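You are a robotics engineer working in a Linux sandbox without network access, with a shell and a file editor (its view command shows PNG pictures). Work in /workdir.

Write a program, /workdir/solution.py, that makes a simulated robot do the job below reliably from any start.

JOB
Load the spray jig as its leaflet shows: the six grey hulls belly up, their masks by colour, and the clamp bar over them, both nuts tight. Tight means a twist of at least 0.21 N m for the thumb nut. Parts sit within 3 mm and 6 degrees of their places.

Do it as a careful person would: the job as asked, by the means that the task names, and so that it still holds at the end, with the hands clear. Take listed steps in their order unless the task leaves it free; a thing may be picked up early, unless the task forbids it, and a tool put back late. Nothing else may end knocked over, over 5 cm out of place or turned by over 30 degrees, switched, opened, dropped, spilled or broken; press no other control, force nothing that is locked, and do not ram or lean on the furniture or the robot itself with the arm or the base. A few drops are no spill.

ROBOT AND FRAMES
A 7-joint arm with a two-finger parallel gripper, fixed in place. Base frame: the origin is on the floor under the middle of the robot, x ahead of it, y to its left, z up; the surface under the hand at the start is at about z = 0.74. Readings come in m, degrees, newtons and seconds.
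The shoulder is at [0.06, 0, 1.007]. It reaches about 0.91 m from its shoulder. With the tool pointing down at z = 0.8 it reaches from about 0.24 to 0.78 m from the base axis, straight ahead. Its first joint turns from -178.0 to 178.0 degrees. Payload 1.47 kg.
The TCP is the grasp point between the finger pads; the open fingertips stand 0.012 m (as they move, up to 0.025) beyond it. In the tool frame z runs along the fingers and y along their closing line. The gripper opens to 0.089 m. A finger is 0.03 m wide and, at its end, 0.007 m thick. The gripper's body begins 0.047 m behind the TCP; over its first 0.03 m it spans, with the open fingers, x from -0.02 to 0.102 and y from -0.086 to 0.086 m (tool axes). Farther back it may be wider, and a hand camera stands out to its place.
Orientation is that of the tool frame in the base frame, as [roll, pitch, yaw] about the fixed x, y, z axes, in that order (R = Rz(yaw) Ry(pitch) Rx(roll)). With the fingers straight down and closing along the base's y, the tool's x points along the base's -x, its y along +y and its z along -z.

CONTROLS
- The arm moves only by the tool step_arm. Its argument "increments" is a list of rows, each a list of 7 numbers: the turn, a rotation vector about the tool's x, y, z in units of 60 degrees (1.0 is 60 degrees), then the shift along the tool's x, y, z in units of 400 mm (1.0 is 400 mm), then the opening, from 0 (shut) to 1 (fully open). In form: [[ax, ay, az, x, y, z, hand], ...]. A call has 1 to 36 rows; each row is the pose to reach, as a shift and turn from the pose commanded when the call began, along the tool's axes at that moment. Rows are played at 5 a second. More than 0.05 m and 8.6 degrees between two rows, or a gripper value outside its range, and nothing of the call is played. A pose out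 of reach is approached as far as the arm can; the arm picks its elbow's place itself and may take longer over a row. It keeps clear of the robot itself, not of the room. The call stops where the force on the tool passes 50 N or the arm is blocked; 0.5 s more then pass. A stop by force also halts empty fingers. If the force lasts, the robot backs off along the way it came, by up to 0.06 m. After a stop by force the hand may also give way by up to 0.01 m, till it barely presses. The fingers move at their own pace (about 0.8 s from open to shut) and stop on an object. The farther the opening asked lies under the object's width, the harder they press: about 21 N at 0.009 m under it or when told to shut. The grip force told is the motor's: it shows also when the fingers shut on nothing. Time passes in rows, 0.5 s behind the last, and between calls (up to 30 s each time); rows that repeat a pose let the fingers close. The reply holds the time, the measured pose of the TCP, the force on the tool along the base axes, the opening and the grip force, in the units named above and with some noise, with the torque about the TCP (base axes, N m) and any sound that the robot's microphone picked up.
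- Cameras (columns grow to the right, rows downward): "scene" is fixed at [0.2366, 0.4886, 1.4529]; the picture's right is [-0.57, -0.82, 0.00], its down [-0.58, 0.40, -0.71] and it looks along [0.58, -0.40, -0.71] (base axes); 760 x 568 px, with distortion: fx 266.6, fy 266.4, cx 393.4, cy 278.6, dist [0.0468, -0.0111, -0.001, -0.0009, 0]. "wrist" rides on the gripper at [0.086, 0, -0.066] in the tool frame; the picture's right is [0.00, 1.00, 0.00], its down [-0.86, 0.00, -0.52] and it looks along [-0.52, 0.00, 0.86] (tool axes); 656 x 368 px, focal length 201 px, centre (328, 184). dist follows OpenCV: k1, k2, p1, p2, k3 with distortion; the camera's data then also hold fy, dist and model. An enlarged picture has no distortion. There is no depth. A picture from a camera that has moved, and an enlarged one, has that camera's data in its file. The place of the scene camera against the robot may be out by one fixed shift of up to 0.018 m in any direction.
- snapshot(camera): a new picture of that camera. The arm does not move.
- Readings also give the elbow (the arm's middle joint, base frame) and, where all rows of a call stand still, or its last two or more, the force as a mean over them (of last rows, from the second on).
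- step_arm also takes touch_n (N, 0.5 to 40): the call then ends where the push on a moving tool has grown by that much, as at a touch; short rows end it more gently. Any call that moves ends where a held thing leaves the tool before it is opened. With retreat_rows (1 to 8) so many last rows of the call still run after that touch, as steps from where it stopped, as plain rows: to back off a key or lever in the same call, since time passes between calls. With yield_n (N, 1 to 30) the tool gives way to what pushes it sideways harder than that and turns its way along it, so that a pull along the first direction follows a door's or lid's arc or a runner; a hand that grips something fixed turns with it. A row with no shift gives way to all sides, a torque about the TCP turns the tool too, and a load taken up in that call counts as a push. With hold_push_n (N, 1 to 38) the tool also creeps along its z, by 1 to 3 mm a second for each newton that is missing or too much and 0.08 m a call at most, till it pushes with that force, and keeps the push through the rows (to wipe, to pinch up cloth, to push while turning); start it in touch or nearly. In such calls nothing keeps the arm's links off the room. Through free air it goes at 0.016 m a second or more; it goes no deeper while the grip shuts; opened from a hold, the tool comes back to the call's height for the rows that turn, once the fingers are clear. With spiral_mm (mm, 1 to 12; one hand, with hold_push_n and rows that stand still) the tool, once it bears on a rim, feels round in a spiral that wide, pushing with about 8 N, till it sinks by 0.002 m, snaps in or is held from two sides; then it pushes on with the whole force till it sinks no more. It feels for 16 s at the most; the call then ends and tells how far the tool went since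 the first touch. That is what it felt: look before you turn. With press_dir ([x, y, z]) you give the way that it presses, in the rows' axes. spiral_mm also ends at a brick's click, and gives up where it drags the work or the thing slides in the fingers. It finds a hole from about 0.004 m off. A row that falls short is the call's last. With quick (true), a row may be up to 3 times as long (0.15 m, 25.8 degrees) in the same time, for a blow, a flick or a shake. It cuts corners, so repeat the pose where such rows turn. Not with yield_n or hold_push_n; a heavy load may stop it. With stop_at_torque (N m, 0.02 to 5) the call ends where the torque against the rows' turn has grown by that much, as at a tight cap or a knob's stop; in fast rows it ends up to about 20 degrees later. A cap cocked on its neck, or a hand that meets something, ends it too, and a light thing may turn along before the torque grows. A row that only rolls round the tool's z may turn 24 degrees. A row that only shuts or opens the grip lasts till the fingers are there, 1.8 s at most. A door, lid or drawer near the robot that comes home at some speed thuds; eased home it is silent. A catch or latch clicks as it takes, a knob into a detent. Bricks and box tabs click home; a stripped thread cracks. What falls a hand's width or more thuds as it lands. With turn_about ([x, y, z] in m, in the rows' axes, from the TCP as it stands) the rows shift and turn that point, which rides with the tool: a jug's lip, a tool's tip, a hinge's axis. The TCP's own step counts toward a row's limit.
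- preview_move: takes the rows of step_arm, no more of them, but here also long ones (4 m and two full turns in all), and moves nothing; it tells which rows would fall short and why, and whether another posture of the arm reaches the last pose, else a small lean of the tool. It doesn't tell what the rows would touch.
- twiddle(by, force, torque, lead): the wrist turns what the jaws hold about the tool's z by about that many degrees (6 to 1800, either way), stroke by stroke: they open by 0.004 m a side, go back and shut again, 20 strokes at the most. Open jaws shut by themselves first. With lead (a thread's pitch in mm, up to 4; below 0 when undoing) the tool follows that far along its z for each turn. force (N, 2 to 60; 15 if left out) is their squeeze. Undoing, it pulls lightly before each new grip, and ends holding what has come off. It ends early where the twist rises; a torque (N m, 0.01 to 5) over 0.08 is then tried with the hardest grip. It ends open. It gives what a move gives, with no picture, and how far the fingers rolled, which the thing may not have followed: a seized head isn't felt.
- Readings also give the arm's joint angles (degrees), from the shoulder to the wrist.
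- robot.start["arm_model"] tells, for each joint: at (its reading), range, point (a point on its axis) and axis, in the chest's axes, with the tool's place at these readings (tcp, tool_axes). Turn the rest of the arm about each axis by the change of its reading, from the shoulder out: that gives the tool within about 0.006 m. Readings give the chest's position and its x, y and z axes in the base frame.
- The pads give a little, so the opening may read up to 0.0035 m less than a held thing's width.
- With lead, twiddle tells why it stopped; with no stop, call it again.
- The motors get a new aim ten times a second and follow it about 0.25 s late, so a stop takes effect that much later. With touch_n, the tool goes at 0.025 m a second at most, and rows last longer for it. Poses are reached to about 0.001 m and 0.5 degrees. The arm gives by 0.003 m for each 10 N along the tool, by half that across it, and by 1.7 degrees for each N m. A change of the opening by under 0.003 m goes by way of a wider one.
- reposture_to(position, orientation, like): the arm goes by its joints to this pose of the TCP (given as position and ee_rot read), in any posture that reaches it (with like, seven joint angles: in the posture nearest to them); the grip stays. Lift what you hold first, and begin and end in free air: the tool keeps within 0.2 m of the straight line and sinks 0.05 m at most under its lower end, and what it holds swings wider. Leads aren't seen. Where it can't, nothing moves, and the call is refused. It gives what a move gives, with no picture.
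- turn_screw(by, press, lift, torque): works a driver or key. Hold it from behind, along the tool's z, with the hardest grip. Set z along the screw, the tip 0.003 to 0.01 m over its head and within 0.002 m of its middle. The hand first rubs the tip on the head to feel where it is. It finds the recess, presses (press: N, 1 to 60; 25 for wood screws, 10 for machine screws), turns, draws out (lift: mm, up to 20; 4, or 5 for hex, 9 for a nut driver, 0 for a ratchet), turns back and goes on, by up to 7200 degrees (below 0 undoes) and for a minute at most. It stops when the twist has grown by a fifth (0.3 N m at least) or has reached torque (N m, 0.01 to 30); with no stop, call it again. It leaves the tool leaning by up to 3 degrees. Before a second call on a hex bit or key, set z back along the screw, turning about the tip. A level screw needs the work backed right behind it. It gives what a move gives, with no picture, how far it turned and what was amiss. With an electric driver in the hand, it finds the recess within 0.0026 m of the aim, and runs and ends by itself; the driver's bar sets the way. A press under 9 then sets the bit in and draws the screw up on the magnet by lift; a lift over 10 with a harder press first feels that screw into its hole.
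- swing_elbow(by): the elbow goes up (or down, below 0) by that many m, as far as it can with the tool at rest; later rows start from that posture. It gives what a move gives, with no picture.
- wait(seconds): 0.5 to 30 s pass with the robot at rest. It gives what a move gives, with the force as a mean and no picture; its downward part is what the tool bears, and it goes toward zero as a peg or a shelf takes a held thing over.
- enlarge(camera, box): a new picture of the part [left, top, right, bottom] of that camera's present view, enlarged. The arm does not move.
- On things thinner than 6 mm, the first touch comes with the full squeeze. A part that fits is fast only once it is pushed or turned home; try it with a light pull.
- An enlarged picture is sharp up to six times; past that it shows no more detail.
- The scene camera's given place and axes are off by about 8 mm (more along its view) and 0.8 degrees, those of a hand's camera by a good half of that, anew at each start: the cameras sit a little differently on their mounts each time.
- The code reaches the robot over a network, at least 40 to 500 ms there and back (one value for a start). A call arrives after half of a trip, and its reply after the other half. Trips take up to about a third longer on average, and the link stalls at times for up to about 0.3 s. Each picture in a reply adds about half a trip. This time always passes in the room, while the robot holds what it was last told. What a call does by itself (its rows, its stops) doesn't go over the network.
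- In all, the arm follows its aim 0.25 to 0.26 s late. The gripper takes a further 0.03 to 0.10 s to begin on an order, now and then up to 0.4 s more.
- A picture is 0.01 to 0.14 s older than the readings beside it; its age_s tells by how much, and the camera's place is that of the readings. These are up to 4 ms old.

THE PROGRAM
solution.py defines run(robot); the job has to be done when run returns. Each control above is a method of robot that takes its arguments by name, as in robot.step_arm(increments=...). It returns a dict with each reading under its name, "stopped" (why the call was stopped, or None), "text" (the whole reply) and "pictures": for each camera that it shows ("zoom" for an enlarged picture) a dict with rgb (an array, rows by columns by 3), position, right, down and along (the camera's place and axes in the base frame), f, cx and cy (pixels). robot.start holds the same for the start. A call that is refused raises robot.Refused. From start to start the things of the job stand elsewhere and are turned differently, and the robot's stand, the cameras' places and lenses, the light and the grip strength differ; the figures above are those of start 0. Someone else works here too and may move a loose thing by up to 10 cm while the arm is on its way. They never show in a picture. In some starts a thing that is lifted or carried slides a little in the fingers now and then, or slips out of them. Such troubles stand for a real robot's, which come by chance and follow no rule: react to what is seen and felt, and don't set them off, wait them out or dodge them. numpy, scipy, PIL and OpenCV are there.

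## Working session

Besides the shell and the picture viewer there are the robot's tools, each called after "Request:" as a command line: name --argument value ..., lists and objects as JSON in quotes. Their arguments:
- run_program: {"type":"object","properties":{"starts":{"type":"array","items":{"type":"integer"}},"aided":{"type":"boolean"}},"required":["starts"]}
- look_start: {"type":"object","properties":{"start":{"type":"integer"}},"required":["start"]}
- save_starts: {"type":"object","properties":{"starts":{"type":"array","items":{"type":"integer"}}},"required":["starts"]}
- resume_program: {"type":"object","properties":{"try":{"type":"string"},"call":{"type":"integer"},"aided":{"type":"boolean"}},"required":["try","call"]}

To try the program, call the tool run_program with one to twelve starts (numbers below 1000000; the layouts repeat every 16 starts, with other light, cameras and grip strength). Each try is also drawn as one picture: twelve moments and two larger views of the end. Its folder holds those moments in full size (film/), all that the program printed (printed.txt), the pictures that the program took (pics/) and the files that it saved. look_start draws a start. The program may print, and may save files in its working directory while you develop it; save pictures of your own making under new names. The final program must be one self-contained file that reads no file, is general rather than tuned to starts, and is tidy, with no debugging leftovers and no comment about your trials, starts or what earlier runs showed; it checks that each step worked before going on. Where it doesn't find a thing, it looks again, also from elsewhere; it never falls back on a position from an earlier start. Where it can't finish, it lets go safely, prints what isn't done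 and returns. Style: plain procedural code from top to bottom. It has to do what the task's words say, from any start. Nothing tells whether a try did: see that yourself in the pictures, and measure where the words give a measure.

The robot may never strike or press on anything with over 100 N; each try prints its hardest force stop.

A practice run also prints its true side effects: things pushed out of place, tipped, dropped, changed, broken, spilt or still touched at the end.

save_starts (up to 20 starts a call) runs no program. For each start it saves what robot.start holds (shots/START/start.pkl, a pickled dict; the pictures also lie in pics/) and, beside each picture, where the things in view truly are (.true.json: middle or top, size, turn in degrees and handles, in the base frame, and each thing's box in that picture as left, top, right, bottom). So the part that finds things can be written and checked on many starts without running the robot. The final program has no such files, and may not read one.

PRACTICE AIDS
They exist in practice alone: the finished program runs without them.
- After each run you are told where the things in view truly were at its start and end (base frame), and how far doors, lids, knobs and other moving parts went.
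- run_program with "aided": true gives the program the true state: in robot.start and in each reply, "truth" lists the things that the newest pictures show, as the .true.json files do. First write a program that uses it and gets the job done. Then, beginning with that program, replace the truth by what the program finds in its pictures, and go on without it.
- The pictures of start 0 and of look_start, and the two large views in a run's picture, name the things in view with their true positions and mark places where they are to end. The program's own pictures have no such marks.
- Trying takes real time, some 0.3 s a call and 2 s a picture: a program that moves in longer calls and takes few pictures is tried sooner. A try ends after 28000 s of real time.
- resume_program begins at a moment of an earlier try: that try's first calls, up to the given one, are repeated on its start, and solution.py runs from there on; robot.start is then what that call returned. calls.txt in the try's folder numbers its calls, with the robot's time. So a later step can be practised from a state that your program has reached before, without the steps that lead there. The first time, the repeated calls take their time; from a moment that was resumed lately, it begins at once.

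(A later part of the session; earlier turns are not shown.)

```bash
cd /workdir; for f in src/a_* src/b_* src/c_* src/d_*; do echo "#### $f"; cat $f; done
```

```text
#### src/a_head.py
"""Loads the spray jig: hulls, masks, spacer sleeves, clamp bar, washers and thumb nuts, in the leaflet's order.

All work is done in the jig's frame: x along the jig, y towards its leaflet, z up from the floor.
Lengths are in metres and angles in degrees. A pose is a 4 x 4 matrix.
"""
from functools import lru_cache
from itertools import permutations, product

import cv2
import numpy as np
from scipy.optimize import least_squares
from scipy.spatial.transform import Rotation

# The arm and its hand camera.
SHOULDER = np.array([0.06, 0.0, 1.007])
UPPER_ARM, FOREARM, WRIST_OFFSET, TOOL_LENGTH = 0.2977, 0.3512, 0.076, 0.2468
FULL_OPENING = 0.0887
PICTURE = np.array([656, 368])
FAINT_EDGE = 0.14
CAMERA_MOUNT = np.array([[0, -0.85585, -0.51718, 0.0864], [1, 0, 0, 0], [0, -0.51718, 0.85585, -0.0657], [0, 0, 0, 1]])

# The bench and the jig.
TABLE, PLATE = 0.740, 0.752
NESTS = (-0.160, -0.096, -0.032, 0.032, 0.096, 0.160)
STUDS = (-0.212, 0.212)
LABEL_X, LABEL_Y = 0.204, -0.0566
LEAFLET_FOOT, LEAFLET_SLOPE = 0.072, 61

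# How things look: size, height of the top face, height at which they lie, colours, and the least share of edges to be seen.
KINDS = {
    'bar': {'size': (0.448, 0.018, 0.008), 'face': 0.008, 'floor': 0.754, 'colours': ('blue',), 'least': 0.45},
    'mask': {'size': (0.130, 0.0465, 0.010), 'face': 0.010, 'floor': TABLE, 'colours': ('green', 'brown', 'black'), 'least': 0.5},
    'hull': {'size': (0.100, 0.041, 0.018), 'face': 0.016, 'floor': TABLE, 'colours': ('grey',), 'least': 0.42},
    'nut': {'size': (0.028, 0.028, 0.012), 'face': 0.012, 'floor': 0.743, 'colours': ('brass',), 'least': 0.33},
    'sleeve': {'size': (0.016, 0.016, 0.037), 'face': 0.037, 'floor': 0.742, 'colours': ('cream',), 'least': 0.45},
    'washer': {'size': (0.022, 0.022, 0.004), 'face': 0.004, 'floor': 0.750, 'colours': ('grey',), 'least': 0.55},
    'fallen sleeve': {'size': (0.037, 0.016, 0.016), 'face': 0.008, 'floor': 0.742, 'colours': ('cream',), 'least': 0.42},
}
KNOB, BOARD, BELLY, NUT = (0.018, 0.016, 0.028), (0.408, 0.084, 0.006), 0.0142, KINDS['nut']['size'][0]

# The leaflet's steps: where the parts go, their turn and height there, how far above that they meet the jig,
# the gap at which they may be let go, and the height on the part at which it is gripped.
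STEPS = {
    'hull': {'places': NESTS, 'yaw': 90, 'seat': PLATE, 'rim': 0.005, 'gap': 0.002, 'grip': 0.010},
    'mask': {'places': NESTS, 'yaw': 90, 'seat': 0.761, 'rim': 0.010, 'gap': 0.0025, 'grip': 0.018},
    'sleeve': {'places': STUDS, 'yaw': 0, 'seat': PLATE, 'rim': 0.058, 'gap': 0.005, 'grip': 0.025},
    'bar': {'places': (0.0,), 'yaw': 0, 'seat': 0.789, 'rim': 0.021, 'gap': 0.005, 'grip': 0.002},
    'washer': {'places': STUDS, 'yaw': 0, 'seat': 0.797, 'rim': 0.013, 'gap': 0.005, 'grip': 0.0025},
    'nut': {'places': STUDS, 'yaw': 0, 'seat': 0.801, 'rim': 0.009, 'gap': 0.0085, 'grip': 0.008},
}

# Ways of working: the least height of what the hand carries, how far above a part it stops to look,
# and how much it opens to let go.
CARRY, HOVER, RELEASE = 0.822, 0.045, 0.007

# Half of the wrist's stroke on a nut, and the twists to tighten it with: the lesser ones are for a grip that slips.
HALF_STROKE, TWISTS = 132, (0.30, 0.30, 0.30, 0.27, 0.27, 0.24)

state = {}


class Trouble(Exception):
    """A step that cannot be finished."""


# ---------------------------------------------------------------- geometry

def wrap(angle):
    return (angle + 180) % 360 - 180


def pose(x=0.0, y=0.0, z=0.0, yaw=0.0, pitch=0.0, roll=0.0):
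    matrix = np.eye(4)
    matrix[:3, :3] = Rotation.from_euler('ZYX', [yaw, pitch, roll], degrees=True).as_matrix()
    matrix[:3, 3] = x, y, z
    return matrix


def hand_pose(x, y, z, yaw, pitch=0.0, roll=0.0):
    """The tool pointing down with its camera on the side given by yaw; pitch swings the fingers to that side."""
    return pose(x, y, z, yaw, roll=180) @ pose(pitch=pitch, roll=roll)


def twist(vector):
    """The pose made of a shift and a rotation vector in radians."""
    matrix = np.eye(4)
    matrix[:3, :3] = cv2.Rodrigues(np.array(vector[3:], float))[0]
    matrix[:3, 3] = vector[:3]
    return matrix


def untwist(matrix):
    return np.r_[matrix[:3, 3], Rotation.from_matrix(matrix[:3, :3]).as_rotvec()]


def inverse(matrix):
    return np.linalg.inv(matrix)


def apply(matrix, points):
    return np.asarray(points, float) @ matrix[:3, :3].T + matrix[:3, 3]


def raised(matrix, height):
    return pose(z=height) @ matrix


def moved_to(matrix, x, y, z):
    result = matrix.copy()
    result[:3, 3] = x, y, z
    return result


def difference(a, b):
    """The distance and the angle between two poses."""
    step = untwist(inverse(a) @ b)
    return np.linalg.norm(step[:3]), np.degrees(np.linalg.norm(step[3:]))


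def heading(matrix):
    return np.degrees(np.arctan2(matrix[1, 0], matrix[0, 0]))


def lean(matrix):
    """The angle between a pose's z axis and the upright."""
    return np.degrees(np.arccos(min(1.0, abs(matrix[2, 2]))))


def hand_yaw(tool):
    return np.degrees(np.arctan2(tool[1, 1], tool[0, 1])) + 90


def shoulder():
    return apply(state['from_base'], SHOULDER)


def bearing(point):
    """The direction in which the shoulder sees a point."""
    return np.degrees(np.arctan2(point[1] - shoulder()[1], point[0] - shoulder()[0]))


def fingertip(opening):
    """How far the fingertips stand beyond the TCP."""
    return np.sqrt(0.055 ** 2 - (opening / 2 - 0.0088) ** 2) - 0.02974


def posture(tool):
    """With the elbow up: the wrist's distance from the shoulder, the wrist's bend and the last joint's angle."""
    along = tool[:3, 2]
    flange = tool[:3, 3] - TOOL_LENGTH * along - shoulder()
    forearm = np.r_[flange[:2], 0.0]
    for _ in range(6):
        across = forearm - (forearm @ along) * along
        across /= np.linalg.norm(across) + 1e-9
        wrist = flange - WRIST_OFFSET * across
        span, level = np.linalg.norm(wrist), np.linalg.norm(wrist[:2])
        corner = np.arccos(np.clip((span ** 2 + FOREARM ** 2 - UPPER_ARM ** 2) / (2 * span * FOREARM), -1, 1))
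        slope = np.arctan2(wrist[2], level) - corner - np.radians(12.75)
        forearm = np.r_[np.cos(slope) * wrist[:2] / level, np.sin(slope)]
    return span, np.degrees(np.arccos(forearm @ along)), -np.degrees(np.arctan2(across @ tool[:3, 1], across @ tool[:3, 0]))


#### src/b_move.py
# ---------------------------------------------------------------- moving

def note(reply):
    state['reply'] = reply
    roll, pitch, yaw = reply['ee_rot']
    state['tool'] = state['from_base'] @ pose(*reply['position'], yaw, pitch, roll)
    return reply


def play(robot, poses, opening=None, **options):
    """Runs the tool through the poses. Returns why it stopped early, or None."""
    if opening is not None:
        state['opening'] = opening
    hand = float(np.clip(state['opening'] / FULL_OPENING, 0, 1))
    for first in range(0, len(poses), 36):
        batch = poses[first:first + 36]
        steps = [untwist(inverse(state['aim']) @ target) for target in batch]
        rows = [[*(np.degrees(step[3:]) / 60).tolist(), *(step[:3] / 0.4).tolist(), hand] for step in steps]
        stopped = note(robot.step_arm(increments=rows, **options))['stopped']
        distance, angle = difference(batch[-1], state['tool'])
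        if stopped or distance > 0.008 or angle > 3:
            state['aim'] = state['tool']
            return stopped or 'the arm fell short'
        # The commanded pose is not reported, so its estimate leans on the readings, the more the longer the move.
        trust = min(0.7, 0.2 + 2 * np.linalg.norm(steps[-1][:3]))
        error = untwist(inverse(batch[-1]) @ state['tool'])
        state['aim'] = batch[-1] @ twist(error * np.repeat([trust, 0.25], 3))
    return None


def line(start, end, step=0.04):
    """Poses from start to end. The hand turns the way round that keeps the last joint off its ends."""
    yaws = [bearing(at[:3, 3]) + wrap(hand_yaw(at) - bearing(at[:3, 3])) for at in (start, end)]
    swing = wrap(bearing(end[:3, 3]) - bearing(start[:3, 3])) - bearing(end[:3, 3]) + bearing(start[:3, 3])
    turn = yaws[1] - yaws[0] + swing
    if abs(wrap(turn)) < 5:
        turn = wrap(turn)
    tilt = pose(yaw=-yaws[0]) @ start
    change = untwist(inverse(tilt) @ pose(yaw=-yaws[1]) @ end)[3:]
    shift = end[:3, 3] - start[:3, 3]
    count = int(max(1, np.ceil(np.linalg.norm(shift) / step), np.ceil((abs(turn) + np.degrees(np.linalg.norm(change))) / 8.2)))
    return [moved_to(pose(yaw=yaws[0] + turn * share) @ tilt @ twist([0, 0, 0, *change * share]), *start[:3, 3] + shift * share)
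            for share in np.arange(1, count + 1) / count]


def move(robot, *targets, opening=None, step=0.04):
    """A move through free air. Upright stretches are taken slowly."""
    poses = [state['aim']]
    for target in targets:
        distance, angle = difference(poses[-1], target)
        if distance > 0.002 or angle > 1 or target is targets[-1]:
            upright = np.linalg.norm(target[:2, 3] - poses[-1][:2, 3]) < 0.005
            poses += line(poses[-1], target, min(step, 0.025) if upright else step)
    stopped = play(robot, poses[1:] + poses[-1:], opening)
    if stopped:
        raise Trouble('a move was cut short: ' + stopped)


def settle(robot, target, length=0.0):
    """Feels its way to a nearby pose and nudges the tool till both ends of a thing of that length stand true."""
    if feel(robot, target, 5) and state['tool'][2, 3] > target[2, 3] + 0.003:
        raise Trouble('something is in the way of the hand')
    for _ in range(4):
        shift, turn = (state['tool'] - target)[:3, 3], untwist(state['tool'] @ inverse(target))[5]
        if np.linalg.norm(shift) + abs(turn) * length / 2 < 0.0008 + length / 1500:
            break
        play(robot, [moved_to(twist([0, 0, 0, 0, 0, -0.7 * turn]) @ state['aim'], *state['aim'][:3, 3] - 0.7 * shift)])


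def feel(robot, target, force):
    """A slow move that ends at a touch. Returns whether it did."""
    return play(robot, line(state['aim'], target, 0.005), touch_n=force) is not None


def set_fingers(robot, opening):
    play(robot, [state['aim']], opening)
    return state['reply']['width']


def hang(tool):
    """How far the fingers, and what they hold, reach below the TCP."""
    held = state['held']
    return 0.03 if held is None else tool[2, 3] - body_points({**held, 'pose': tool @ held['grip']})[:, 2].min()


def travel(robot, target, opening=None):
    """Goes up, along the bench with the hand upright, and out to the target. A target close by is reached directly.
    Small parts go slowly and in front of the jig, so that they cannot fall between its nests."""
    way, held = [state['aim'], target], state['held']
    small = held is not None and is_round(held['kind'])
    distance, angle = difference(*way)
    if distance > 0.05 or angle > 20:
        lane = -0.12 if small else -0.05 if held is None or held['kind'] == 'bar' else 0.0
        way[1:1] = [hand_pose(np.clip(end[0, 3], -0.36, 0.36), lane, end[2, 3], hand_yaw(end)) for end in way]
        height = CARRY + max(hang(tool) for tool in way)
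        way = [raised(tool, max(0, height - tool[2, 3])) for tool in way] + [target]
    move(robot, *way, opening=opening, step=0.025 if small else 0.04)


def change_frame(origin):
    """Makes the given pose the origin of all further work."""
    for name in ('from_base', 'aim', 'tool'):
        state[name] = inverse(origin) @ state[name]


#### src/c_shapes.py
# ---------------------------------------------------------------- shapes
# A shape is an array of points on edges: place, direction, and the normals of the two faces that meet there.
# Shapes are written in millimetres, with the origin in the middle of the part's underside.

UP, NONE = np.array([0.0, 0.0, 1.0]), np.zeros(3)


def edge(start, end, face=UP, other=NONE, spacing=2.0):
    start, end = np.array(start, float), np.array(end, float)
    length = np.linalg.norm(end - start)
    count = max(1, round(length / spacing))
    return np.array([[(start + (end - start) * (k + 0.5) / count) / 1000, (end - start) / length, face, other] for k in range(count)])


def rectangle(length, width, z, spacing=2.0):
    corners = np.array([[1, -1], [1, 1], [-1, 1], [-1, -1]]) * [length / 2, width / 2]
    return np.vstack([edge([*start, z], [*end, z], spacing=spacing) for start, end in zip(corners, np.roll(corners, -1, axis=0))])


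def outward(angle, slope=0.0):
    return pose(yaw=angle, pitch=-slope)[:3, 0]


def ring(radius, z, x=0.0, slopes=(90, 90)):
    """A level circle. The slopes are those of its faces' normals: 0 outward, 90 up, 180 inward."""
    return np.array([[(radius * outward(angle) + [x, 0, z]) / 1000, outward(angle + 90), *(outward(angle, slope) for slope in slopes)]
                     for angle in range(0, 360, 9)])


def tube(radius, height, bevel, bore, lead):
    """A bevelled cylinder with a chamfered bore, with lines down its side of which two show as its outline."""
    edges = []
    for z, side in ((0, -1), (height, 1)):
        edges += [ring(radius, z - side * bevel, slopes=(0, 45 * side)), ring(radius - bevel, z, slopes=(45 * side, 90 * side)),
                  ring(bore + lead, z, slopes=(90 * side, 90 * side)), ring(bore, z - side * lead, slopes=(135 * side, 135 * side))]
    return np.vstack(edges + [edge(radius * outward(angle) + UP, radius * outward(angle) + (height - 1) * UP, outward(angle - 5), outward(angle + 5), 1.5)
                              for angle in range(0, 360, 10)])


def hull_shape():
    """Belly up, with the sloping plate towards +x: two screw holes, the belly's ends, the tracks and the fenders."""
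    edges = [ring(2.4, 14.2, x) for x in (-42.5, 26)] + [edge((x, -13, 14.2), (x, 13, 14.2)) for x in (-45, 41.5)]
    for side in (-1, 1):
        for y in (14.6 * side, 20.1 * side):
            track = [(-47, y, 11.5), (-33, y, 18), (34, y, 18), (46, y, 11.5)]
            edges += [edge(start, end, spacing=4) for start, end in zip(track, track[1:])]
        edges.append(edge((-48, 20.5 * side, 3), (48, 20.5 * side, 3), np.array([0, side, 0]), spacing=4))
    return np.vstack(edges)


def placed(shape, at):
    return shape @ at[:3, :3].T + [at[:3, 3], NONE, NONE, NONE]


def showing(shape, eye):
    """Which edges can be seen from a point: creases with a face turned to it, and the outline of a round side."""
    first, second = np.einsum('nfk,nk->fn', shape[:, 2:], eye - shape[:, 0]) > 0
    return np.where(np.isclose((shape[:, 2] * shape[:, 3]).sum(axis=1), np.cos(np.radians(10))), first != second, first | second)


def hand_boxes(opening):
    """The hand as boxes in the tool's frame, each given by two corners: fingers first, then body and camera."""
    half, tip = opening / 2, fingertip(opening)
    finger = [[(-0.015, half, tip - 0.018), (0.015, half + 0.007, tip)],
              [(-0.015, half, tip - 0.034), (0.015, half + 0.014, tip - 0.018)],
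              [(-0.018, half, tip - 0.057), (0.018, half + 0.023, tip - 0.034)],
              [(-0.018, half, tip - 0.072), (0.018, half + 0.040, tip - 0.057)]]
    links = 0.048 + 0.43 * opening
    body = [[(-0.020, -links, -0.075), (0.020, links, -0.047)], [(-0.028, -0.052, -0.09), (0.028, 0.052, -0.05)],
            [(-0.056, -0.018, -0.125), (0, 0.018, -0.085)], [(-0.047, -0.047, -0.3), (0.047, 0.047, -0.09)],
            [(0, -0.015, -0.1), (0.107, 0.015, -0.058)]]
    return np.sort(np.vstack([finger, np.array(finger) * [1, -1, 1], body]), axis=1)


def box_points(low, high):
    """Points on the faces of a box."""
    axes = [np.linspace(start, end, int(np.clip((end - start) / 0.008 + 2, 3, 14))) for start, end in zip(low, high)]
    points = np.stack(np.meshgrid(*axes), axis=-1).reshape(-1, 3)
    return points[np.any(np.isclose(points, low) | np.isclose(points, high), axis=1)]


LEAFLET = pose(0, LEAFLET_FOOT, TABLE, roll=LEAFLET_SLOPE)
FALLEN = pose(x=-0.0185, z=0.008, pitch=90)
SHAPES = {
    'label': rectangle(37.2, 18.6, 0, spacing=1),
    'hull': hull_shape(),
    'mask': np.vstack([rectangle(130, 46.5, 10), ring(2.5, 10, -59), ring(2.5, 10, 59), rectangle(17.5, 15.5, 28)]),
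    'sleeve': tube(8, 36.9, 0.4, 3.45, 0.6),
    'fallen sleeve': placed(tube(8, 36.9, 0.4, 3.45, 0.6), FALLEN),
    'bar': np.vstack([rectangle(448, 18, 8, spacing=4), ring(4, 8, -212), ring(4, 8, 212)]),
    'washer': tube(10.95, 4, 0.4, 3.45, 0.6),
    'nut': np.vstack([tube(13.7, 11.8, 0.56, 3.3, 1.0), ring(10.95, 11.9)]),
}


#### src/d_see.py
# ---------------------------------------------------------------- seeing

def photograph(robot, points=None, margin=0.0):
    """A view from the hand camera, enlarged so that it takes in the points and a margin round them."""
    middle, half = PICTURE / 2, PICTURE / 2
    if points is not None:
        points = apply(inverse(state['tool'] @ state['mount']), points)
        low, high = ((points[:, :2] + side * margin) / np.maximum(points[:, 2:], 0.01) * state['focal'] + middle for side in (-1, 1))
        low, high = np.clip(low.min(axis=0), 0, PICTURE), np.clip(high.max(axis=0), 0, PICTURE)
        half = half * max(1 / 6, *(high - low) / PICTURE)
        middle = np.clip((low + high) / 2, half, PICTURE - half)
    box = np.r_[middle - half, middle + half].round().astype(int).tolist()
    return develop(robot.enlarge(camera='wrist', box=box)['pictures']['zoom'])


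def develop(picture):
    """A view: the picture with the tool's pose. The camera's reported place has a steady offset from the arm's readings."""
    told = np.eye(4)
    told[:3] = np.c_[picture['right'], picture['down'], picture['along'], picture['position']]
    expected = inverse(state['from_base']) @ state['tool'] @ CAMERA_MOUNT
    state['offsets'].append(np.r_[told[:3, 3] - expected[:3, 3], untwist(told @ inverse(expected))[3:]])
    offset = np.median(state['offsets'], axis=0)
    camera = moved_to(twist([0, 0, 0, *-offset[3:]]) @ told, *told[:3, 3] - offset[:3])
    return {'image': np.array(picture['rgb'], np.float32) / state['white'], 'opening': state['reply']['width'],
            'tool': state['from_base'] @ camera @ inverse(CAMERA_MOUNT),
            'focal': picture['f'], 'centre': np.array([picture['cx'], picture['cy']]) - 0.5}


def camera_of(view):
    return view['tool'] @ state['mount']


def project(view, points):
    """The pixels of points that are given in the camera's frame."""
    return points[..., :2] / np.maximum(points[..., 2:], 0.001) * view['focal'] + view['centre']


def sample(view, pixels):
    pixels = pixels.astype(np.float32)
    return cv2.remap(view['image'], pixels[..., 0], pixels[..., 1], cv2.INTER_LINEAR, borderMode=cv2.BORDER_REPLICATE)


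def in_sight(view, points):
    """Which points, given in the camera's frame, lie in the picture and are not hidden by the hand."""
    pixels = project(view, points)
    seen = np.all((pixels > 2) & (pixels < np.array(view['image'].shape[1::-1]) - 3), axis=-1)
    eye, rays = state['mount'][:3, 3], points @ state['mount'][:3, :3].T + 1e-9
    for box in hand_boxes(view['opening'])[:10]:
        low, high = (box[0] - eye) / rays, (box[1] - eye) / rays
        entry, leaving = np.minimum(low, high).max(axis=-1), np.maximum(low, high).min(axis=-1)
        seen &= (entry > leaving) | (entry > 0.98) | (leaving < 0)
    return seen


def colours(view, points):
    """The colours at a grid of points, and which of them are in sight."""
    points = apply(inverse(camera_of(view)), points)
    return sample(view, project(view, points)), in_sight(view, points)


def colour_name(colour):
    red, green, blue = colour
    if blue > 1.4 * red + 0.05:
        return 'blue'
    if green > 1.13 * max(red, blue) + 0.01:
        return 'green'
    if red > 1.4 * blue + 0.05:
        return 'brown' if green < 0.685 * red else 'brass' if red > 2.3 * blue else 'wood'
    if green < 0.35:
        return 'black'
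    return 'cream' if red > 1.075 * blue and green > 1.035 * blue else 'grey'


def shade(image):
    """Brightness on a scale on which an edge is about as strong in shadow as in light."""
    return np.log(image + 0.25)


def grid(middle, reach, z, step):
    xs, ys = (np.arange(middle[k] - reach[k], middle[k] + reach[k], step) for k in (0, 1))
    return np.dstack(np.meshgrid(xs, ys, [z]))


def edges_near(view, shape, place, values, reach):
    """For each point of a shape in sight: the edges across it in the picture, their weights, and how the values move it."""
    at = place(values)
    shape = shape[showing(shape, inverse(at)[:3, 3]) & in_sight(view, apply(at, shape[:, 0]))]
    steps = np.arange(-int(reach) - 2, int(reach) + 3)
    if not len(shape):
        return np.zeros((0, len(steps) - 4)), np.zeros((0, len(steps) - 4)), np.zeros((0, len(values)))
    pixels = project(view, apply(at, shape[:, 0]))
    along = project(view, apply(at, shape[:, 0] + 1e-4 * shape[:, 1])) - pixels
    along /= np.linalg.norm(along, axis=1, keepdims=True) + 1e-12
    across = along[:, ::-1] * [1, -1]
    profile = np.mean([sample(view, (pixels + k * along)[:, None] + steps[:, None] * across[:, None]) for k in (-1, 0, 1)], axis=0)
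    rise = np.linalg.norm(shade(profile[:, 2:]) - shade(profile[:, :-2]), axis=2)
    before, peak, after = rise[:, :-2], rise[:, 1:-1], rise[:, 2:]
    offsets = steps[2:-2] + np.clip(0.5 * (before - after) / np.minimum(before - 2 * peak + after, -1e-6), -1, 1)
    weights = ((peak >= before) & (peak > after)) * peak ** 2 / (peak ** 2 + FAINT_EDGE ** 2)
    slopes = [((project(view, apply(place(values + 1e-5 * unit), shape[:, 0])) - pixels) * across).sum(axis=1) / 1e-5 for unit in np.eye(len(values))]
    return offsets, weights, np.transpose(slopes)


def align(sights, spread, reach):
    """Fits shapes to pictures. A sight is a view, a shape, and the shape's pose in the camera's frame as a function of
    the values sought; spread tells how far each may lie from zero. Returns them and the share of edges that was found."""
    values, spread = np.zeros(len(spread)), np.array(spread)
    for reach in (reach, max(reach / 2, 4), 4):
        offsets, weights, slopes = (np.vstack(rows) for rows in zip(*[edges_near(*sight, values, reach) for sight in sights]))
        change = np.zeros(len(values))
        for blur in np.geomspace(reach / 2, max(reach / 6, 1), 12):
            pull = weights * np.exp(-0.5 * ((offsets - (slopes @ change)[:, None]) / blur) ** 2)
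            total = pull.sum(axis=1) + 1e-9
            trusted = slopes.T * total / (total + 0.3) / (2 + blur) ** 2
            change = np.linalg.solve(trusted @ slopes + np.diag(spread ** -2), trusted @ ((pull * offsets).sum(axis=1) / total) - values / spread ** 2)
        values = values + change
    return values, pull.max(axis=1).sum() / max(len(pull), 20)
```

```bash
cd /workdir; for f in src/e_* src/f_* src/g_*; do echo "#### $f"; cat $f; done
```

```text
#### src/e_jig.py
# ---------------------------------------------------------------- the jig and its leaflet

def balance(view):
    """Takes the bright things in a view to be white."""
    image = view['image'].reshape(-1, 3)
    low, high = np.percentile(image.sum(axis=1), (75, 90))
    white = np.median(image[(image.sum(axis=1) >= low) & (image.sum(axis=1) <= high)], axis=0)
    view['image'] /= white
    state['white'] = state['white'] * white


def labels_in(view, middle, reach, step):
    """The middles of the red patches that have the size of the jig's labels."""
    points = grid(middle, (reach, reach), PLATE, step)
    image, seen = colours(view, points)
    red, green, blue = image.transpose(2, 0, 1)
    count, patches = cv2.connectedComponents(np.uint8(seen & (np.minimum(red - 2 * green + blue, red - blue) > 0.25 * red + 0.03)))
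    found = []
    for number in range(1, count):
        centre, sides, _ = cv2.minAreaRect(np.float32(points[patches == number][:, :2] * 1000))
        if 11 < min(sides) < 26 and 28 < max(sides) < 46:
            found.append(np.array([*centre, 1000 * PLATE]) / 1000)
    return found


def jig_in(view):
    """The jig's pose from two labels with grey plate between them, or None."""
    for left, right in permutations(labels_in(view, view['tool'][:2, 3], 0.6, 0.002), 2):
        x, y, _ = right - left
        jig = pose(*(left + right)[:2] / 2, 0, np.degrees(np.arctan2(y, x))) @ pose(y=-LABEL_Y)
        if abs(np.hypot(x, y) - 2 * LABEL_X) < 0.025 and apply(inverse(jig), shoulder())[1] < 0:
            image, seen = colours(view, apply(jig, grid((0, -0.04), (0.17, 0.02), PLATE, 0.004)))
            if np.mean((np.ptp(image, axis=2) < 0.15) & (image.min(axis=2) > 0.3) & seen) > 0.75:
                return jig
    return None


def fit_labels(sightings, mount_spread):
    """Finds the jig's pose, and how the camera really sits on the hand, from close pictures of the two labels."""
    def place(view, side, base):
        return lambda values: (inverse(camera_of(view) @ twist((base + values)[:6])) @ shifted_jig(base + values)
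                               @ pose(side * LABEL_X, LABEL_Y, PLATE))

    def shifted_jig(values):
        return state['jig'] @ pose(values[6], values[7], 0, np.degrees(values[8]))

    def misfit(values):
        return np.hstack([values / spread] + [project(view, place(view, side, 0)(values)[:3, 3]) - pixel for view, side, pixel in sightings])

    spread = np.r_[np.repeat([0.004, 0.02], 3) * mount_spread, 0.02, 0.02, 0.05]
    rough = least_squares(misfit, np.zeros(9), x_scale=spread, loss='soft_l1', f_scale=3).x
    fine, support = align([(view, SHAPES['label'], place(view, side, rough)) for view, side, _ in sightings], spread, 10)
    state['jig'], state['mount'] = shifted_jig(rough + fine), state['mount'] @ twist((rough + fine)[:6])
    return support


def sight_label(view, side):
    """A list with the sighting of a label in a view, if it is there."""
    found = labels_in(view, apply(state['jig'], [side * LABEL_X, LABEL_Y, PLATE]), 0.05, 0.0005)
    return [(view, side, project(view, apply(inverse(camera_of(view)), point))) for point in found[:1]]


def largest_patch(points, chosen):
    """The pose, length and width of the largest patch among the chosen points of a grid. The pose's x runs along it."""
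    chosen = cv2.morphologyEx(np.uint8(chosen), cv2.MORPH_OPEN, np.ones((3, 3)))
    count, patches, measures, _ = cv2.connectedComponentsWithStats(chosen)
    if count < 2:
        return np.eye(4), 0.0, 0.0
    centre, sides, angle = cv2.minAreaRect(np.float32(1000 * points[patches == 1 + np.argmax(measures[1:, 4])][:, :2]))
    angle += 90 * (sides[0] < sides[1])
    return pose(centre[0] / 1000, centre[1] / 1000, 0, (angle + 90) % 180 - 90), max(sides) / 1000, min(sides) / 1000


def board_in(view):
    """The pose of the wooden board on which the bar and the washers lie, from its front edge, or None."""
    points = grid((0, -0.15), (0.3, 0.08), TABLE + BOARD[2], 0.001)
    red, green, blue = colours(view, points)[0].transpose(2, 0, 1)
    at, length, width = largest_patch(points, (red > 1.3 * blue) & (red < 2.3 * blue) & (green > 0.7 * red))
    return at @ pose(0, (BOARD[1] - width) / 2, TABLE) if abs(length - BOARD[0]) < 0.02 else None


def mask_colours_in(view):
    """The masks' colours from left to right, read along the blue bar in the leaflet's view from above, or None."""
    points = grid((0.135, 0.05), (0.085, 0.03), 0, 0.0005)
    red, _, blue = colours(view, apply(LEAFLET, points))[0].transpose(2, 0, 1)
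    bar, length, _ = largest_patch(points, blue > 1.4 * red + 0.05)
    names = []
    for nest in NESTS:
        spots = np.vstack([grid((nest, side), (0.019, 0.016), 0, 0.002) for side in (-0.035, 0.035)])
        image, seen = colours(view, apply(LEAFLET @ bar, spots * length / 0.396))
        votes = [colour_name(colour) for colour in image[seen]]
        names += [name for name in KINDS['mask']['colours'] if votes.count(name) > 0.45 * seen.size]
    return names if length > 0.09 and len(names) == len(NESTS) else None


#### src/f_find.py
# ---------------------------------------------------------------- finding parts in a view
# A part is a dict with its kind, colour and pose, and with its seat once it is in place.

def is_round(kind):
    return KINDS[kind]['size'][0] == KINDS[kind]['size'][1]


def middle_of(part):
    return apply(part['pose'], [0, 0, KINDS[part['kind']]['size'][2] / 2])


def colour_of(view, kind, at):
    """The name of the colour that a part's top face has, if the part lies at that pose, in the light round it."""
    angles = np.linspace(0, 2 * np.pi, 40)
    loop = np.c_[np.cos(angles), np.sin(angles), np.zeros(40)]
    loop = loop / np.linalg.norm(loop, 2 if is_round(kind) else np.inf, axis=1, keepdims=True) * KINDS[kind]['size']
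    (face, around), seen = colours(view, apply(at @ pose(z=KINDS[kind]['face']), [0.36 * loop, 0.8 * loop]))
    light = np.clip(np.percentile(around.mean(axis=1), 75), 0.5, 1.2)
    return colour_name(np.median(face[seen[0]], axis=0) / light) if seen[0].mean() > 0.8 else None


def edge_field(image):
    """At each pixel, the cosine and sine of twice the edge's direction, scaled by how clear the edge is."""
    across, down = cv2.Sobel(shade(image), -1, 1, 0) / 4, cv2.Sobel(shade(image), -1, 0, 1) / 4
    field = np.dstack([(down ** 2 - across ** 2).sum(axis=2), -2 * (across * down).sum(axis=2)])
    return field / ((across ** 2 + down ** 2).sum(axis=2, keepdims=True) + FAINT_EDGE ** 2)


def doubled(runs):
    """Directions in the form in which an edge field holds them."""
    angles = 2 * np.arctan2(runs[:, 1], runs[:, 0])
    return np.c_[np.cos(angles), np.sin(angles)]


def likely_places(view, kind, middle, reach, floor):
    """Poses at which the picture's edges run as the part's top edges would, the best first."""
    shape, face, step = SHAPES[kind], KINDS[kind]['face'], max(0.001, KINDS[kind]['size'][0] / 220)
    shape = shape[showing(shape, UP + [0, 1e-3, 0]) & (np.abs(shape[:, 0, 2] - face) < 0.005)]
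    margin = int(np.linalg.norm(shape[:, 0, :2], axis=1).max() / step) + 1
    points = grid(middle, np.add(reach, margin * step), floor + face, step)
    image, seen = colours(view, points)
    field = cv2.GaussianBlur(edge_field(image) * seen[..., None], (0, 0), 1)
    yaws, scores = np.arange(0, 1 if is_round(kind) else 180, min(5, 200 / margin)), []
    for yaw in yaws:
        spots, runs = (shape[:, :2] @ pose(yaw=yaw)[:2, :3].T).transpose(1, 0, 2)
        template = np.zeros((2 * margin + 1, 2 * margin + 1, 2), np.float32)
        np.add.at(template, tuple(np.round(spots.T[::-1] / step).astype(int) + margin), doubled(runs))
        scores.append(cv2.matchTemplate(field, template, cv2.TM_CCORR) / len(shape))
    best = np.max(scores, axis=0)
    rows, columns = np.nonzero((best == cv2.dilate(best, np.ones((9, 9)))) & (best > max(0.1, 0.35 * best.max())))
    return [pose(*points[row + margin, column + margin, :2], floor, yaws[np.argmax([score[row, column] for score in scores])])
            for row, column in sorted(zip(rows, columns), key=lambda peak: -best[peak])[:40]]


def likely_hulls(view, middle, reach, floor):
    """Poses at which two dark spots lie where a hull has its screw holes."""
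    points = grid(middle, np.add(reach, 0.05), floor + BELLY, 0.0007)
    image, seen = colours(view, points)
    grey = cv2.GaussianBlur(shade(image).mean(axis=2), (0, 0), 1.3)
    depth = cv2.erode(grey, cv2.circle(np.zeros((15, 15), np.uint8), (7, 7), 6, 1)) - grey
    spots = points[(depth == cv2.dilate(depth, np.ones((9, 9)))) & (depth > 0.06) & seen]
    places = [pose(*first[:2], floor, np.degrees(np.arctan2(*(second - first)[1::-1]))) @ pose(x=0.0425)
              for first, second in permutations(spots, 2) if abs(np.linalg.norm(second - first) - 0.0685) < 0.003]
    return [at for at in places if np.all(np.abs(at[:2, 3] - middle) < reach)]


def fit(views, kind, guess, spread, leeway):
    """The pose of a part near a guess, and the share of its edges that the pictures show there."""
    def place(view):
        return lambda values: inverse(camera_of(view)) @ guess @ twist(values)

    reach = np.clip(leeway * views[0]['focal'] / np.linalg.norm((guess - camera_of(views[0]))[:3, 3]), 4, 60)
    values, support = align([(view, SHAPES[kind], place(view)) for view in views], np.maximum(spread, 1e-6), reach)
    return guess @ twist(values), support


def fit_askew(view, kind, guess):
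    """As fit, for a part that may lean or lie on top of something: the best of fits from several heights and tilts."""
    middle = middle_of({'kind': kind, 'pose': guess})
    ray = camera_of(view)[:3, 3] - middle
    spread = [0.004, 0.004, 0.004, 0.15, 0.15, 0.1 * (not is_round(kind))]
    starts = [pose(*middle + share * ray, 0, pitch, roll) @ pose(*-middle) @ guess
              for share, pitch, roll in product((0, -0.07, 0.07), (0, -18, 18), (0, -18, 18))]
    best, _ = max((fit([view], kind, start, spread, 0.003) for start in starts), key=lambda result: result[1])
    return fit([view], kind, best, spread, 0.002)


def parts_in(view, kind, middle, reach, askew):
    """What may be parts of one kind in a region of a view. If they may lie askew, several heights and tilts are tried."""
    found = []
    for floor in (0.743, 0.757, 0.772, 0.787) if askew else [KINDS[kind]['floor']]:
        for guess in likely_hulls(view, middle, reach, floor) if kind == 'hull' else likely_places(view, kind, middle, reach, floor):
            colour = colour_of(view, kind, guess)
            if colour in KINDS[kind]['colours']:
                spread = [0.005, 0.005, 0.008, 0, 0, 0] if is_round(kind) else [0.005, 0.005, 0.0005, 0, 0, 0.1]
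                at, support = fit([view], kind, guess, np.add(spread, askew * np.array([0, 0, 0.005, 0.1, 0.1, 0])), 0.002 if kind == 'hull' else 0.004)
                found.append({'kind': kind, 'colour': colour, 'pose': at, 'support': support, 'seat': None, 'eye': camera_of(view)[:3, 3]})
    distinct = []
    for part in sorted(found, key=lambda part: -part['support']):
        if all(part['colour'] != other['colour'] or overlap(part, other) < 0.6 for other in distinct):
            distinct.append(part)
    for part in distinct[:10] if askew and kind != 'bar' else []:
        part['pose'], part['support'] = fit_askew(view, kind, part['pose'])
    return [part for part in distinct if part['support'] > KINDS[kind]['least']]


def overlap(first, second):
    """The share of the smaller of two parts that the other covers, as seen from above."""
    outlines = [cv2.convexHull(np.float32(1000 * body_points(part)[:, :2])) for part in (first, second)]
    return cv2.intersectConvexConvex(*outlines)[0] / min(cv2.contourArea(outline) for outline in outlines)


def body_points(part):
    length, width, height = KINDS[part['kind']]['size']
    return apply(part['pose'], box_points((-length / 2, -width / 2, 0), (length / 2, width / 2, height)))


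def search(view, part, pivot, ranges):
    """Looks for a part round its supposed pose, within so many metres along and degrees about the pivot's axes.
    Returns its pose and the share of its edges that the picture shows there."""
    from_pivot, local = inverse(camera_of(view)) @ pivot, inverse(pivot) @ part['pose']
    shape = placed(SHAPES[part['kind']], local)
    shape = shape[showing(shape, inverse(from_pivot)[:3, 3]) & in_sight(view, apply(from_pivot, shape[:, 0]))]
    if len(shape) < 20:
        return part['pose'], 0.0
    blur = 0.0006 * view['focal'] / np.linalg.norm(from_pivot[:3, 3])
    field = {'image': cv2.GaussianBlur(edge_field(cv2.GaussianBlur(view['image'], (0, 0), 1)), (0, 0), blur)}
    steps = np.repeat([0.001, np.degrees(0.001 / np.linalg.norm(shape[:, 0], axis=1).max())], 3)
    values = [np.arange(-(limit // step), limit // step + 1) * step for limit, step in zip(ranges, steps)]
    shifts, guesses = np.array(list(product(*values[:3]))), []
    for turn in product(*values[3:]):
        turned = placed(shape, from_pivot @ twist([0, 0, 0, *np.radians(turn)]))
        runs = doubled(project(view, turned[:, 0] + 1e-4 * turned[:, 1]) - project(view, turned[:, 0]))
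        scores = (sample(field, project(view, turned[:, 0] + (shifts @ from_pivot[:3, :3].T)[:, None])) * runs).sum(axis=(1, 2))
        guesses += [(scores[best], np.r_[shifts[best], np.radians(turn)]) for best in np.argsort(-scores)[:2]]
    guesses.sort(key=lambda guess: -guess[0])
    starts = [part['pose']] + [pivot @ twist(guess) @ local for _, guess in guesses[:4]]
    spread = [0.001, 0.001, 0.001] + ([0.08, 0.08, 0] if is_round(part['kind']) else [0.02, 0.02, 0.02])
    best, _ = max((fit([view], part['kind'], start, spread, 0.0015) for start in starts), key=lambda result: result[1])
    return fit([view], part['kind'], best, spread, 0.001)


#### src/g_survey.py
# ---------------------------------------------------------------- getting to know the bench

OVER_JIG = hand_pose(0, -0.06, 0.98, 90, 15)

# From where the bench is looked over, and the middle and reach of the region seen. The last one is the jig.
REGIONS = ((hand_pose(0.28, 0.017, 0.97, 0, 22), (0.34, 0.02), (0.13, 0.26)),
           (hand_pose(0, -0.13, 0.97, 90), (0, -0.15), (0.27, 0.09)),
           (hand_pose(-0.28, 0.017, 0.97, 180, 22), (-0.34, 0.02), (0.13, 0.26)),
           (OVER_JIG, (0, 0), (0.25, 0.08)))


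def corners(middle, reach):
    return [(*np.add(middle, np.multiply(reach, signs)), z) for signs in product((-1, 1), repeat=2) for z in (TABLE, 0.77)]


def look_from(robot, station, points=None, margin=0.0):
    travel(robot, station, FULL_OPENING)
    play(robot, [state['aim']])
    return photograph(robot, points, margin)


def label_middle(side):
    return apply(state['jig'], [side * LABEL_X, LABEL_Y, PLATE])


def find_jig(robot):
    """Looks round the robot till the jig shows, and makes it the origin."""
    move(robot, raised(state['aim'], max(0, 1.08 - state['aim'][2, 3])))
    for direction in (15, 50, -20, 85, -55, 120, -90):
        station = hand_pose(*(SHOULDER + 0.32 * outward(direction))[:2], 1.08, direction + 90, 20)
        orientation = Rotation.from_matrix(station[:3, :3]).as_euler('xyz', degrees=True)
        note(robot.reposture_to(position=station[:3, 3].tolist(), orientation=orientation.tolist(), like=[direction, -25, 0, 125, 0, 85, -105]))
        state['aim'] = state['tool']
        view = photograph(robot)
        balance(view)
        jig = jig_in(view)
        if jig is not None:
            change_frame(jig)
            return
    raise Trouble('the jig was not found')


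def sight_labels_from_above(robot):
    left = look_from(robot, OVER_JIG, [label_middle(-1)], 0.04)
    return sight_label(left, -1) + sight_label(photograph(robot, [label_middle(1)], 0.04), 1)


def measure_jig(robot):
    """Fixes the jig's pose, and the camera's on the hand, from pictures of the labels from several sides."""
    sightings = sight_labels_from_above(robot)
    if len(sightings) == 2:
        fit_labels(sightings, 0.001)
    for side, turn, back, aside in ((-1, 90, -0.01, 0), (-1, -90, 0.07, 0.08), (1, -90, -0.01, 0), (1, 90, 0.07, -0.08)):
        label = label_middle(side)
        station = pose(*label[:2], 0.845, bearing(label) + turn) @ hand_pose(-back, -aside, 0, 0)
        sightings += sight_label(look_from(robot, station, [label], 0.04), side)
    return len(sightings) >= 5 and fit_labels(sightings, 1) > 0.5


def follow_jig(robot):
    """The jig is not fixed to the bench. If it has shifted, so have the parts in it."""
    sightings, before = sight_labels_from_above(robot), state['jig']
    if len(sightings) == 2:
        fit_labels(sightings, 0.001)
    for part in state['parts']:
        if part['seat'] is not None:
            part['pose'] = state['jig'] @ inverse(before) @ part['pose']


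def read_leaflet(robot):
    """The seats that the leaflet shows, each with the kind and colour of its part."""
    panel = apply(LEAFLET, grid((0.135, 0.05), (0.08, 0.03), 0, 0.02).reshape(-1, 3))
    for station in (hand_pose(0.11, -0.01, 0.87, 0), hand_pose(0.135, -0.03, 0.88, 90, 25), hand_pose(0.09, -0.03, 0.90, 0)):
        masks = mask_colours_in(look_from(robot, station, panel, 0.01))
        if masks:
            return [{'kind': kind, 'colour': masks[number] if kind == 'mask' else KINDS[kind]['colours'][0],
                     'pose': pose(place, 0, step['seat'], step['yaw'])}
                    for kind, step in STEPS.items() for number, place in enumerate(step['places'])]
    raise Trouble('the leaflet could not be read')


def survey(robot, sought=None, attempt=0):
    """Finds the loose parts. Those of a sought kind may have been dropped, so they are also looked for askew and on the jig.
    Each further attempt looks from somewhat elsewhere."""
    shift, found = pose(*0.025 * min(attempt, 1) * outward(140 * attempt)), []
    for station, middle, reach in REGIONS if sought else REGIONS[:-1]:
        view = look_from(robot, shift @ station, corners(middle, reach), 0.01)
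        if station is not OVER_JIG:
            balance(view)
            found += [part for kind in KINDS for part in parts_in(view, kind, middle, reach, False)]
            state['board'] = board_in(view) if state['board'] is None and middle[0] == 0 else state['board']
        found += [part for kind in KINDS if kind.split()[-1] == sought for part in parts_in(view, kind, middle, reach, True)]
    admit(found, sought)


def admit(found, sought):
    """Keeps the clearest finds, as many as the leaflet calls for. One that a close look has not borne out counts for less."""
    state['parts'] = [part for part in state['parts'] if part['seat'] is not None]
    room = solids(None)
    for part in found:
        ray = part['eye'] - part['pose'][:3, 3]
        while part['pose'][2, 3] < TABLE - 0.001 or (is_round(part['kind']) and clearance([part['pose'][:3, 3] + 0.001 * UP], room) <= 0):
            part['pose'] = pose(*0.001 * ray / ray[2]) @ part['pose']
        part['support'] -= KINDS[part['kind']]['least'] + 0.15 * sum(np.linalg.norm(middle_of(part) - spot) < 0.02 for spot in state['doubts'])
        if part['kind'] == 'fallen sleeve':
            part.update(kind='sleeve', pose=part['pose'] @ FALLEN)
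    for part in sorted(found, key=lambda part: (list(KINDS).index(part['kind']), -part['support'])):
        wanted = sum(matches(seat, part) for seat in state['seats']) - sum(matches(other, part) for other in state['parts'])
        rivals = [other for other in state['parts'] if matches(other, part) or sought not in (part['kind'], other['kind'])]
        if wanted and all(overlap(part, other) < (0.6 if part['kind'] == sought else 0.25) for other in rivals):
            state['parts'].append(part)


def matches(first, second):
    return (first['kind'], first['colour']) == (second['kind'], second['colour'])


def free_seats(kind):
    return [seat for seat in state['seats'] if seat['kind'] == kind and not any(part['seat'] is seat for part in state['parts'])]
```

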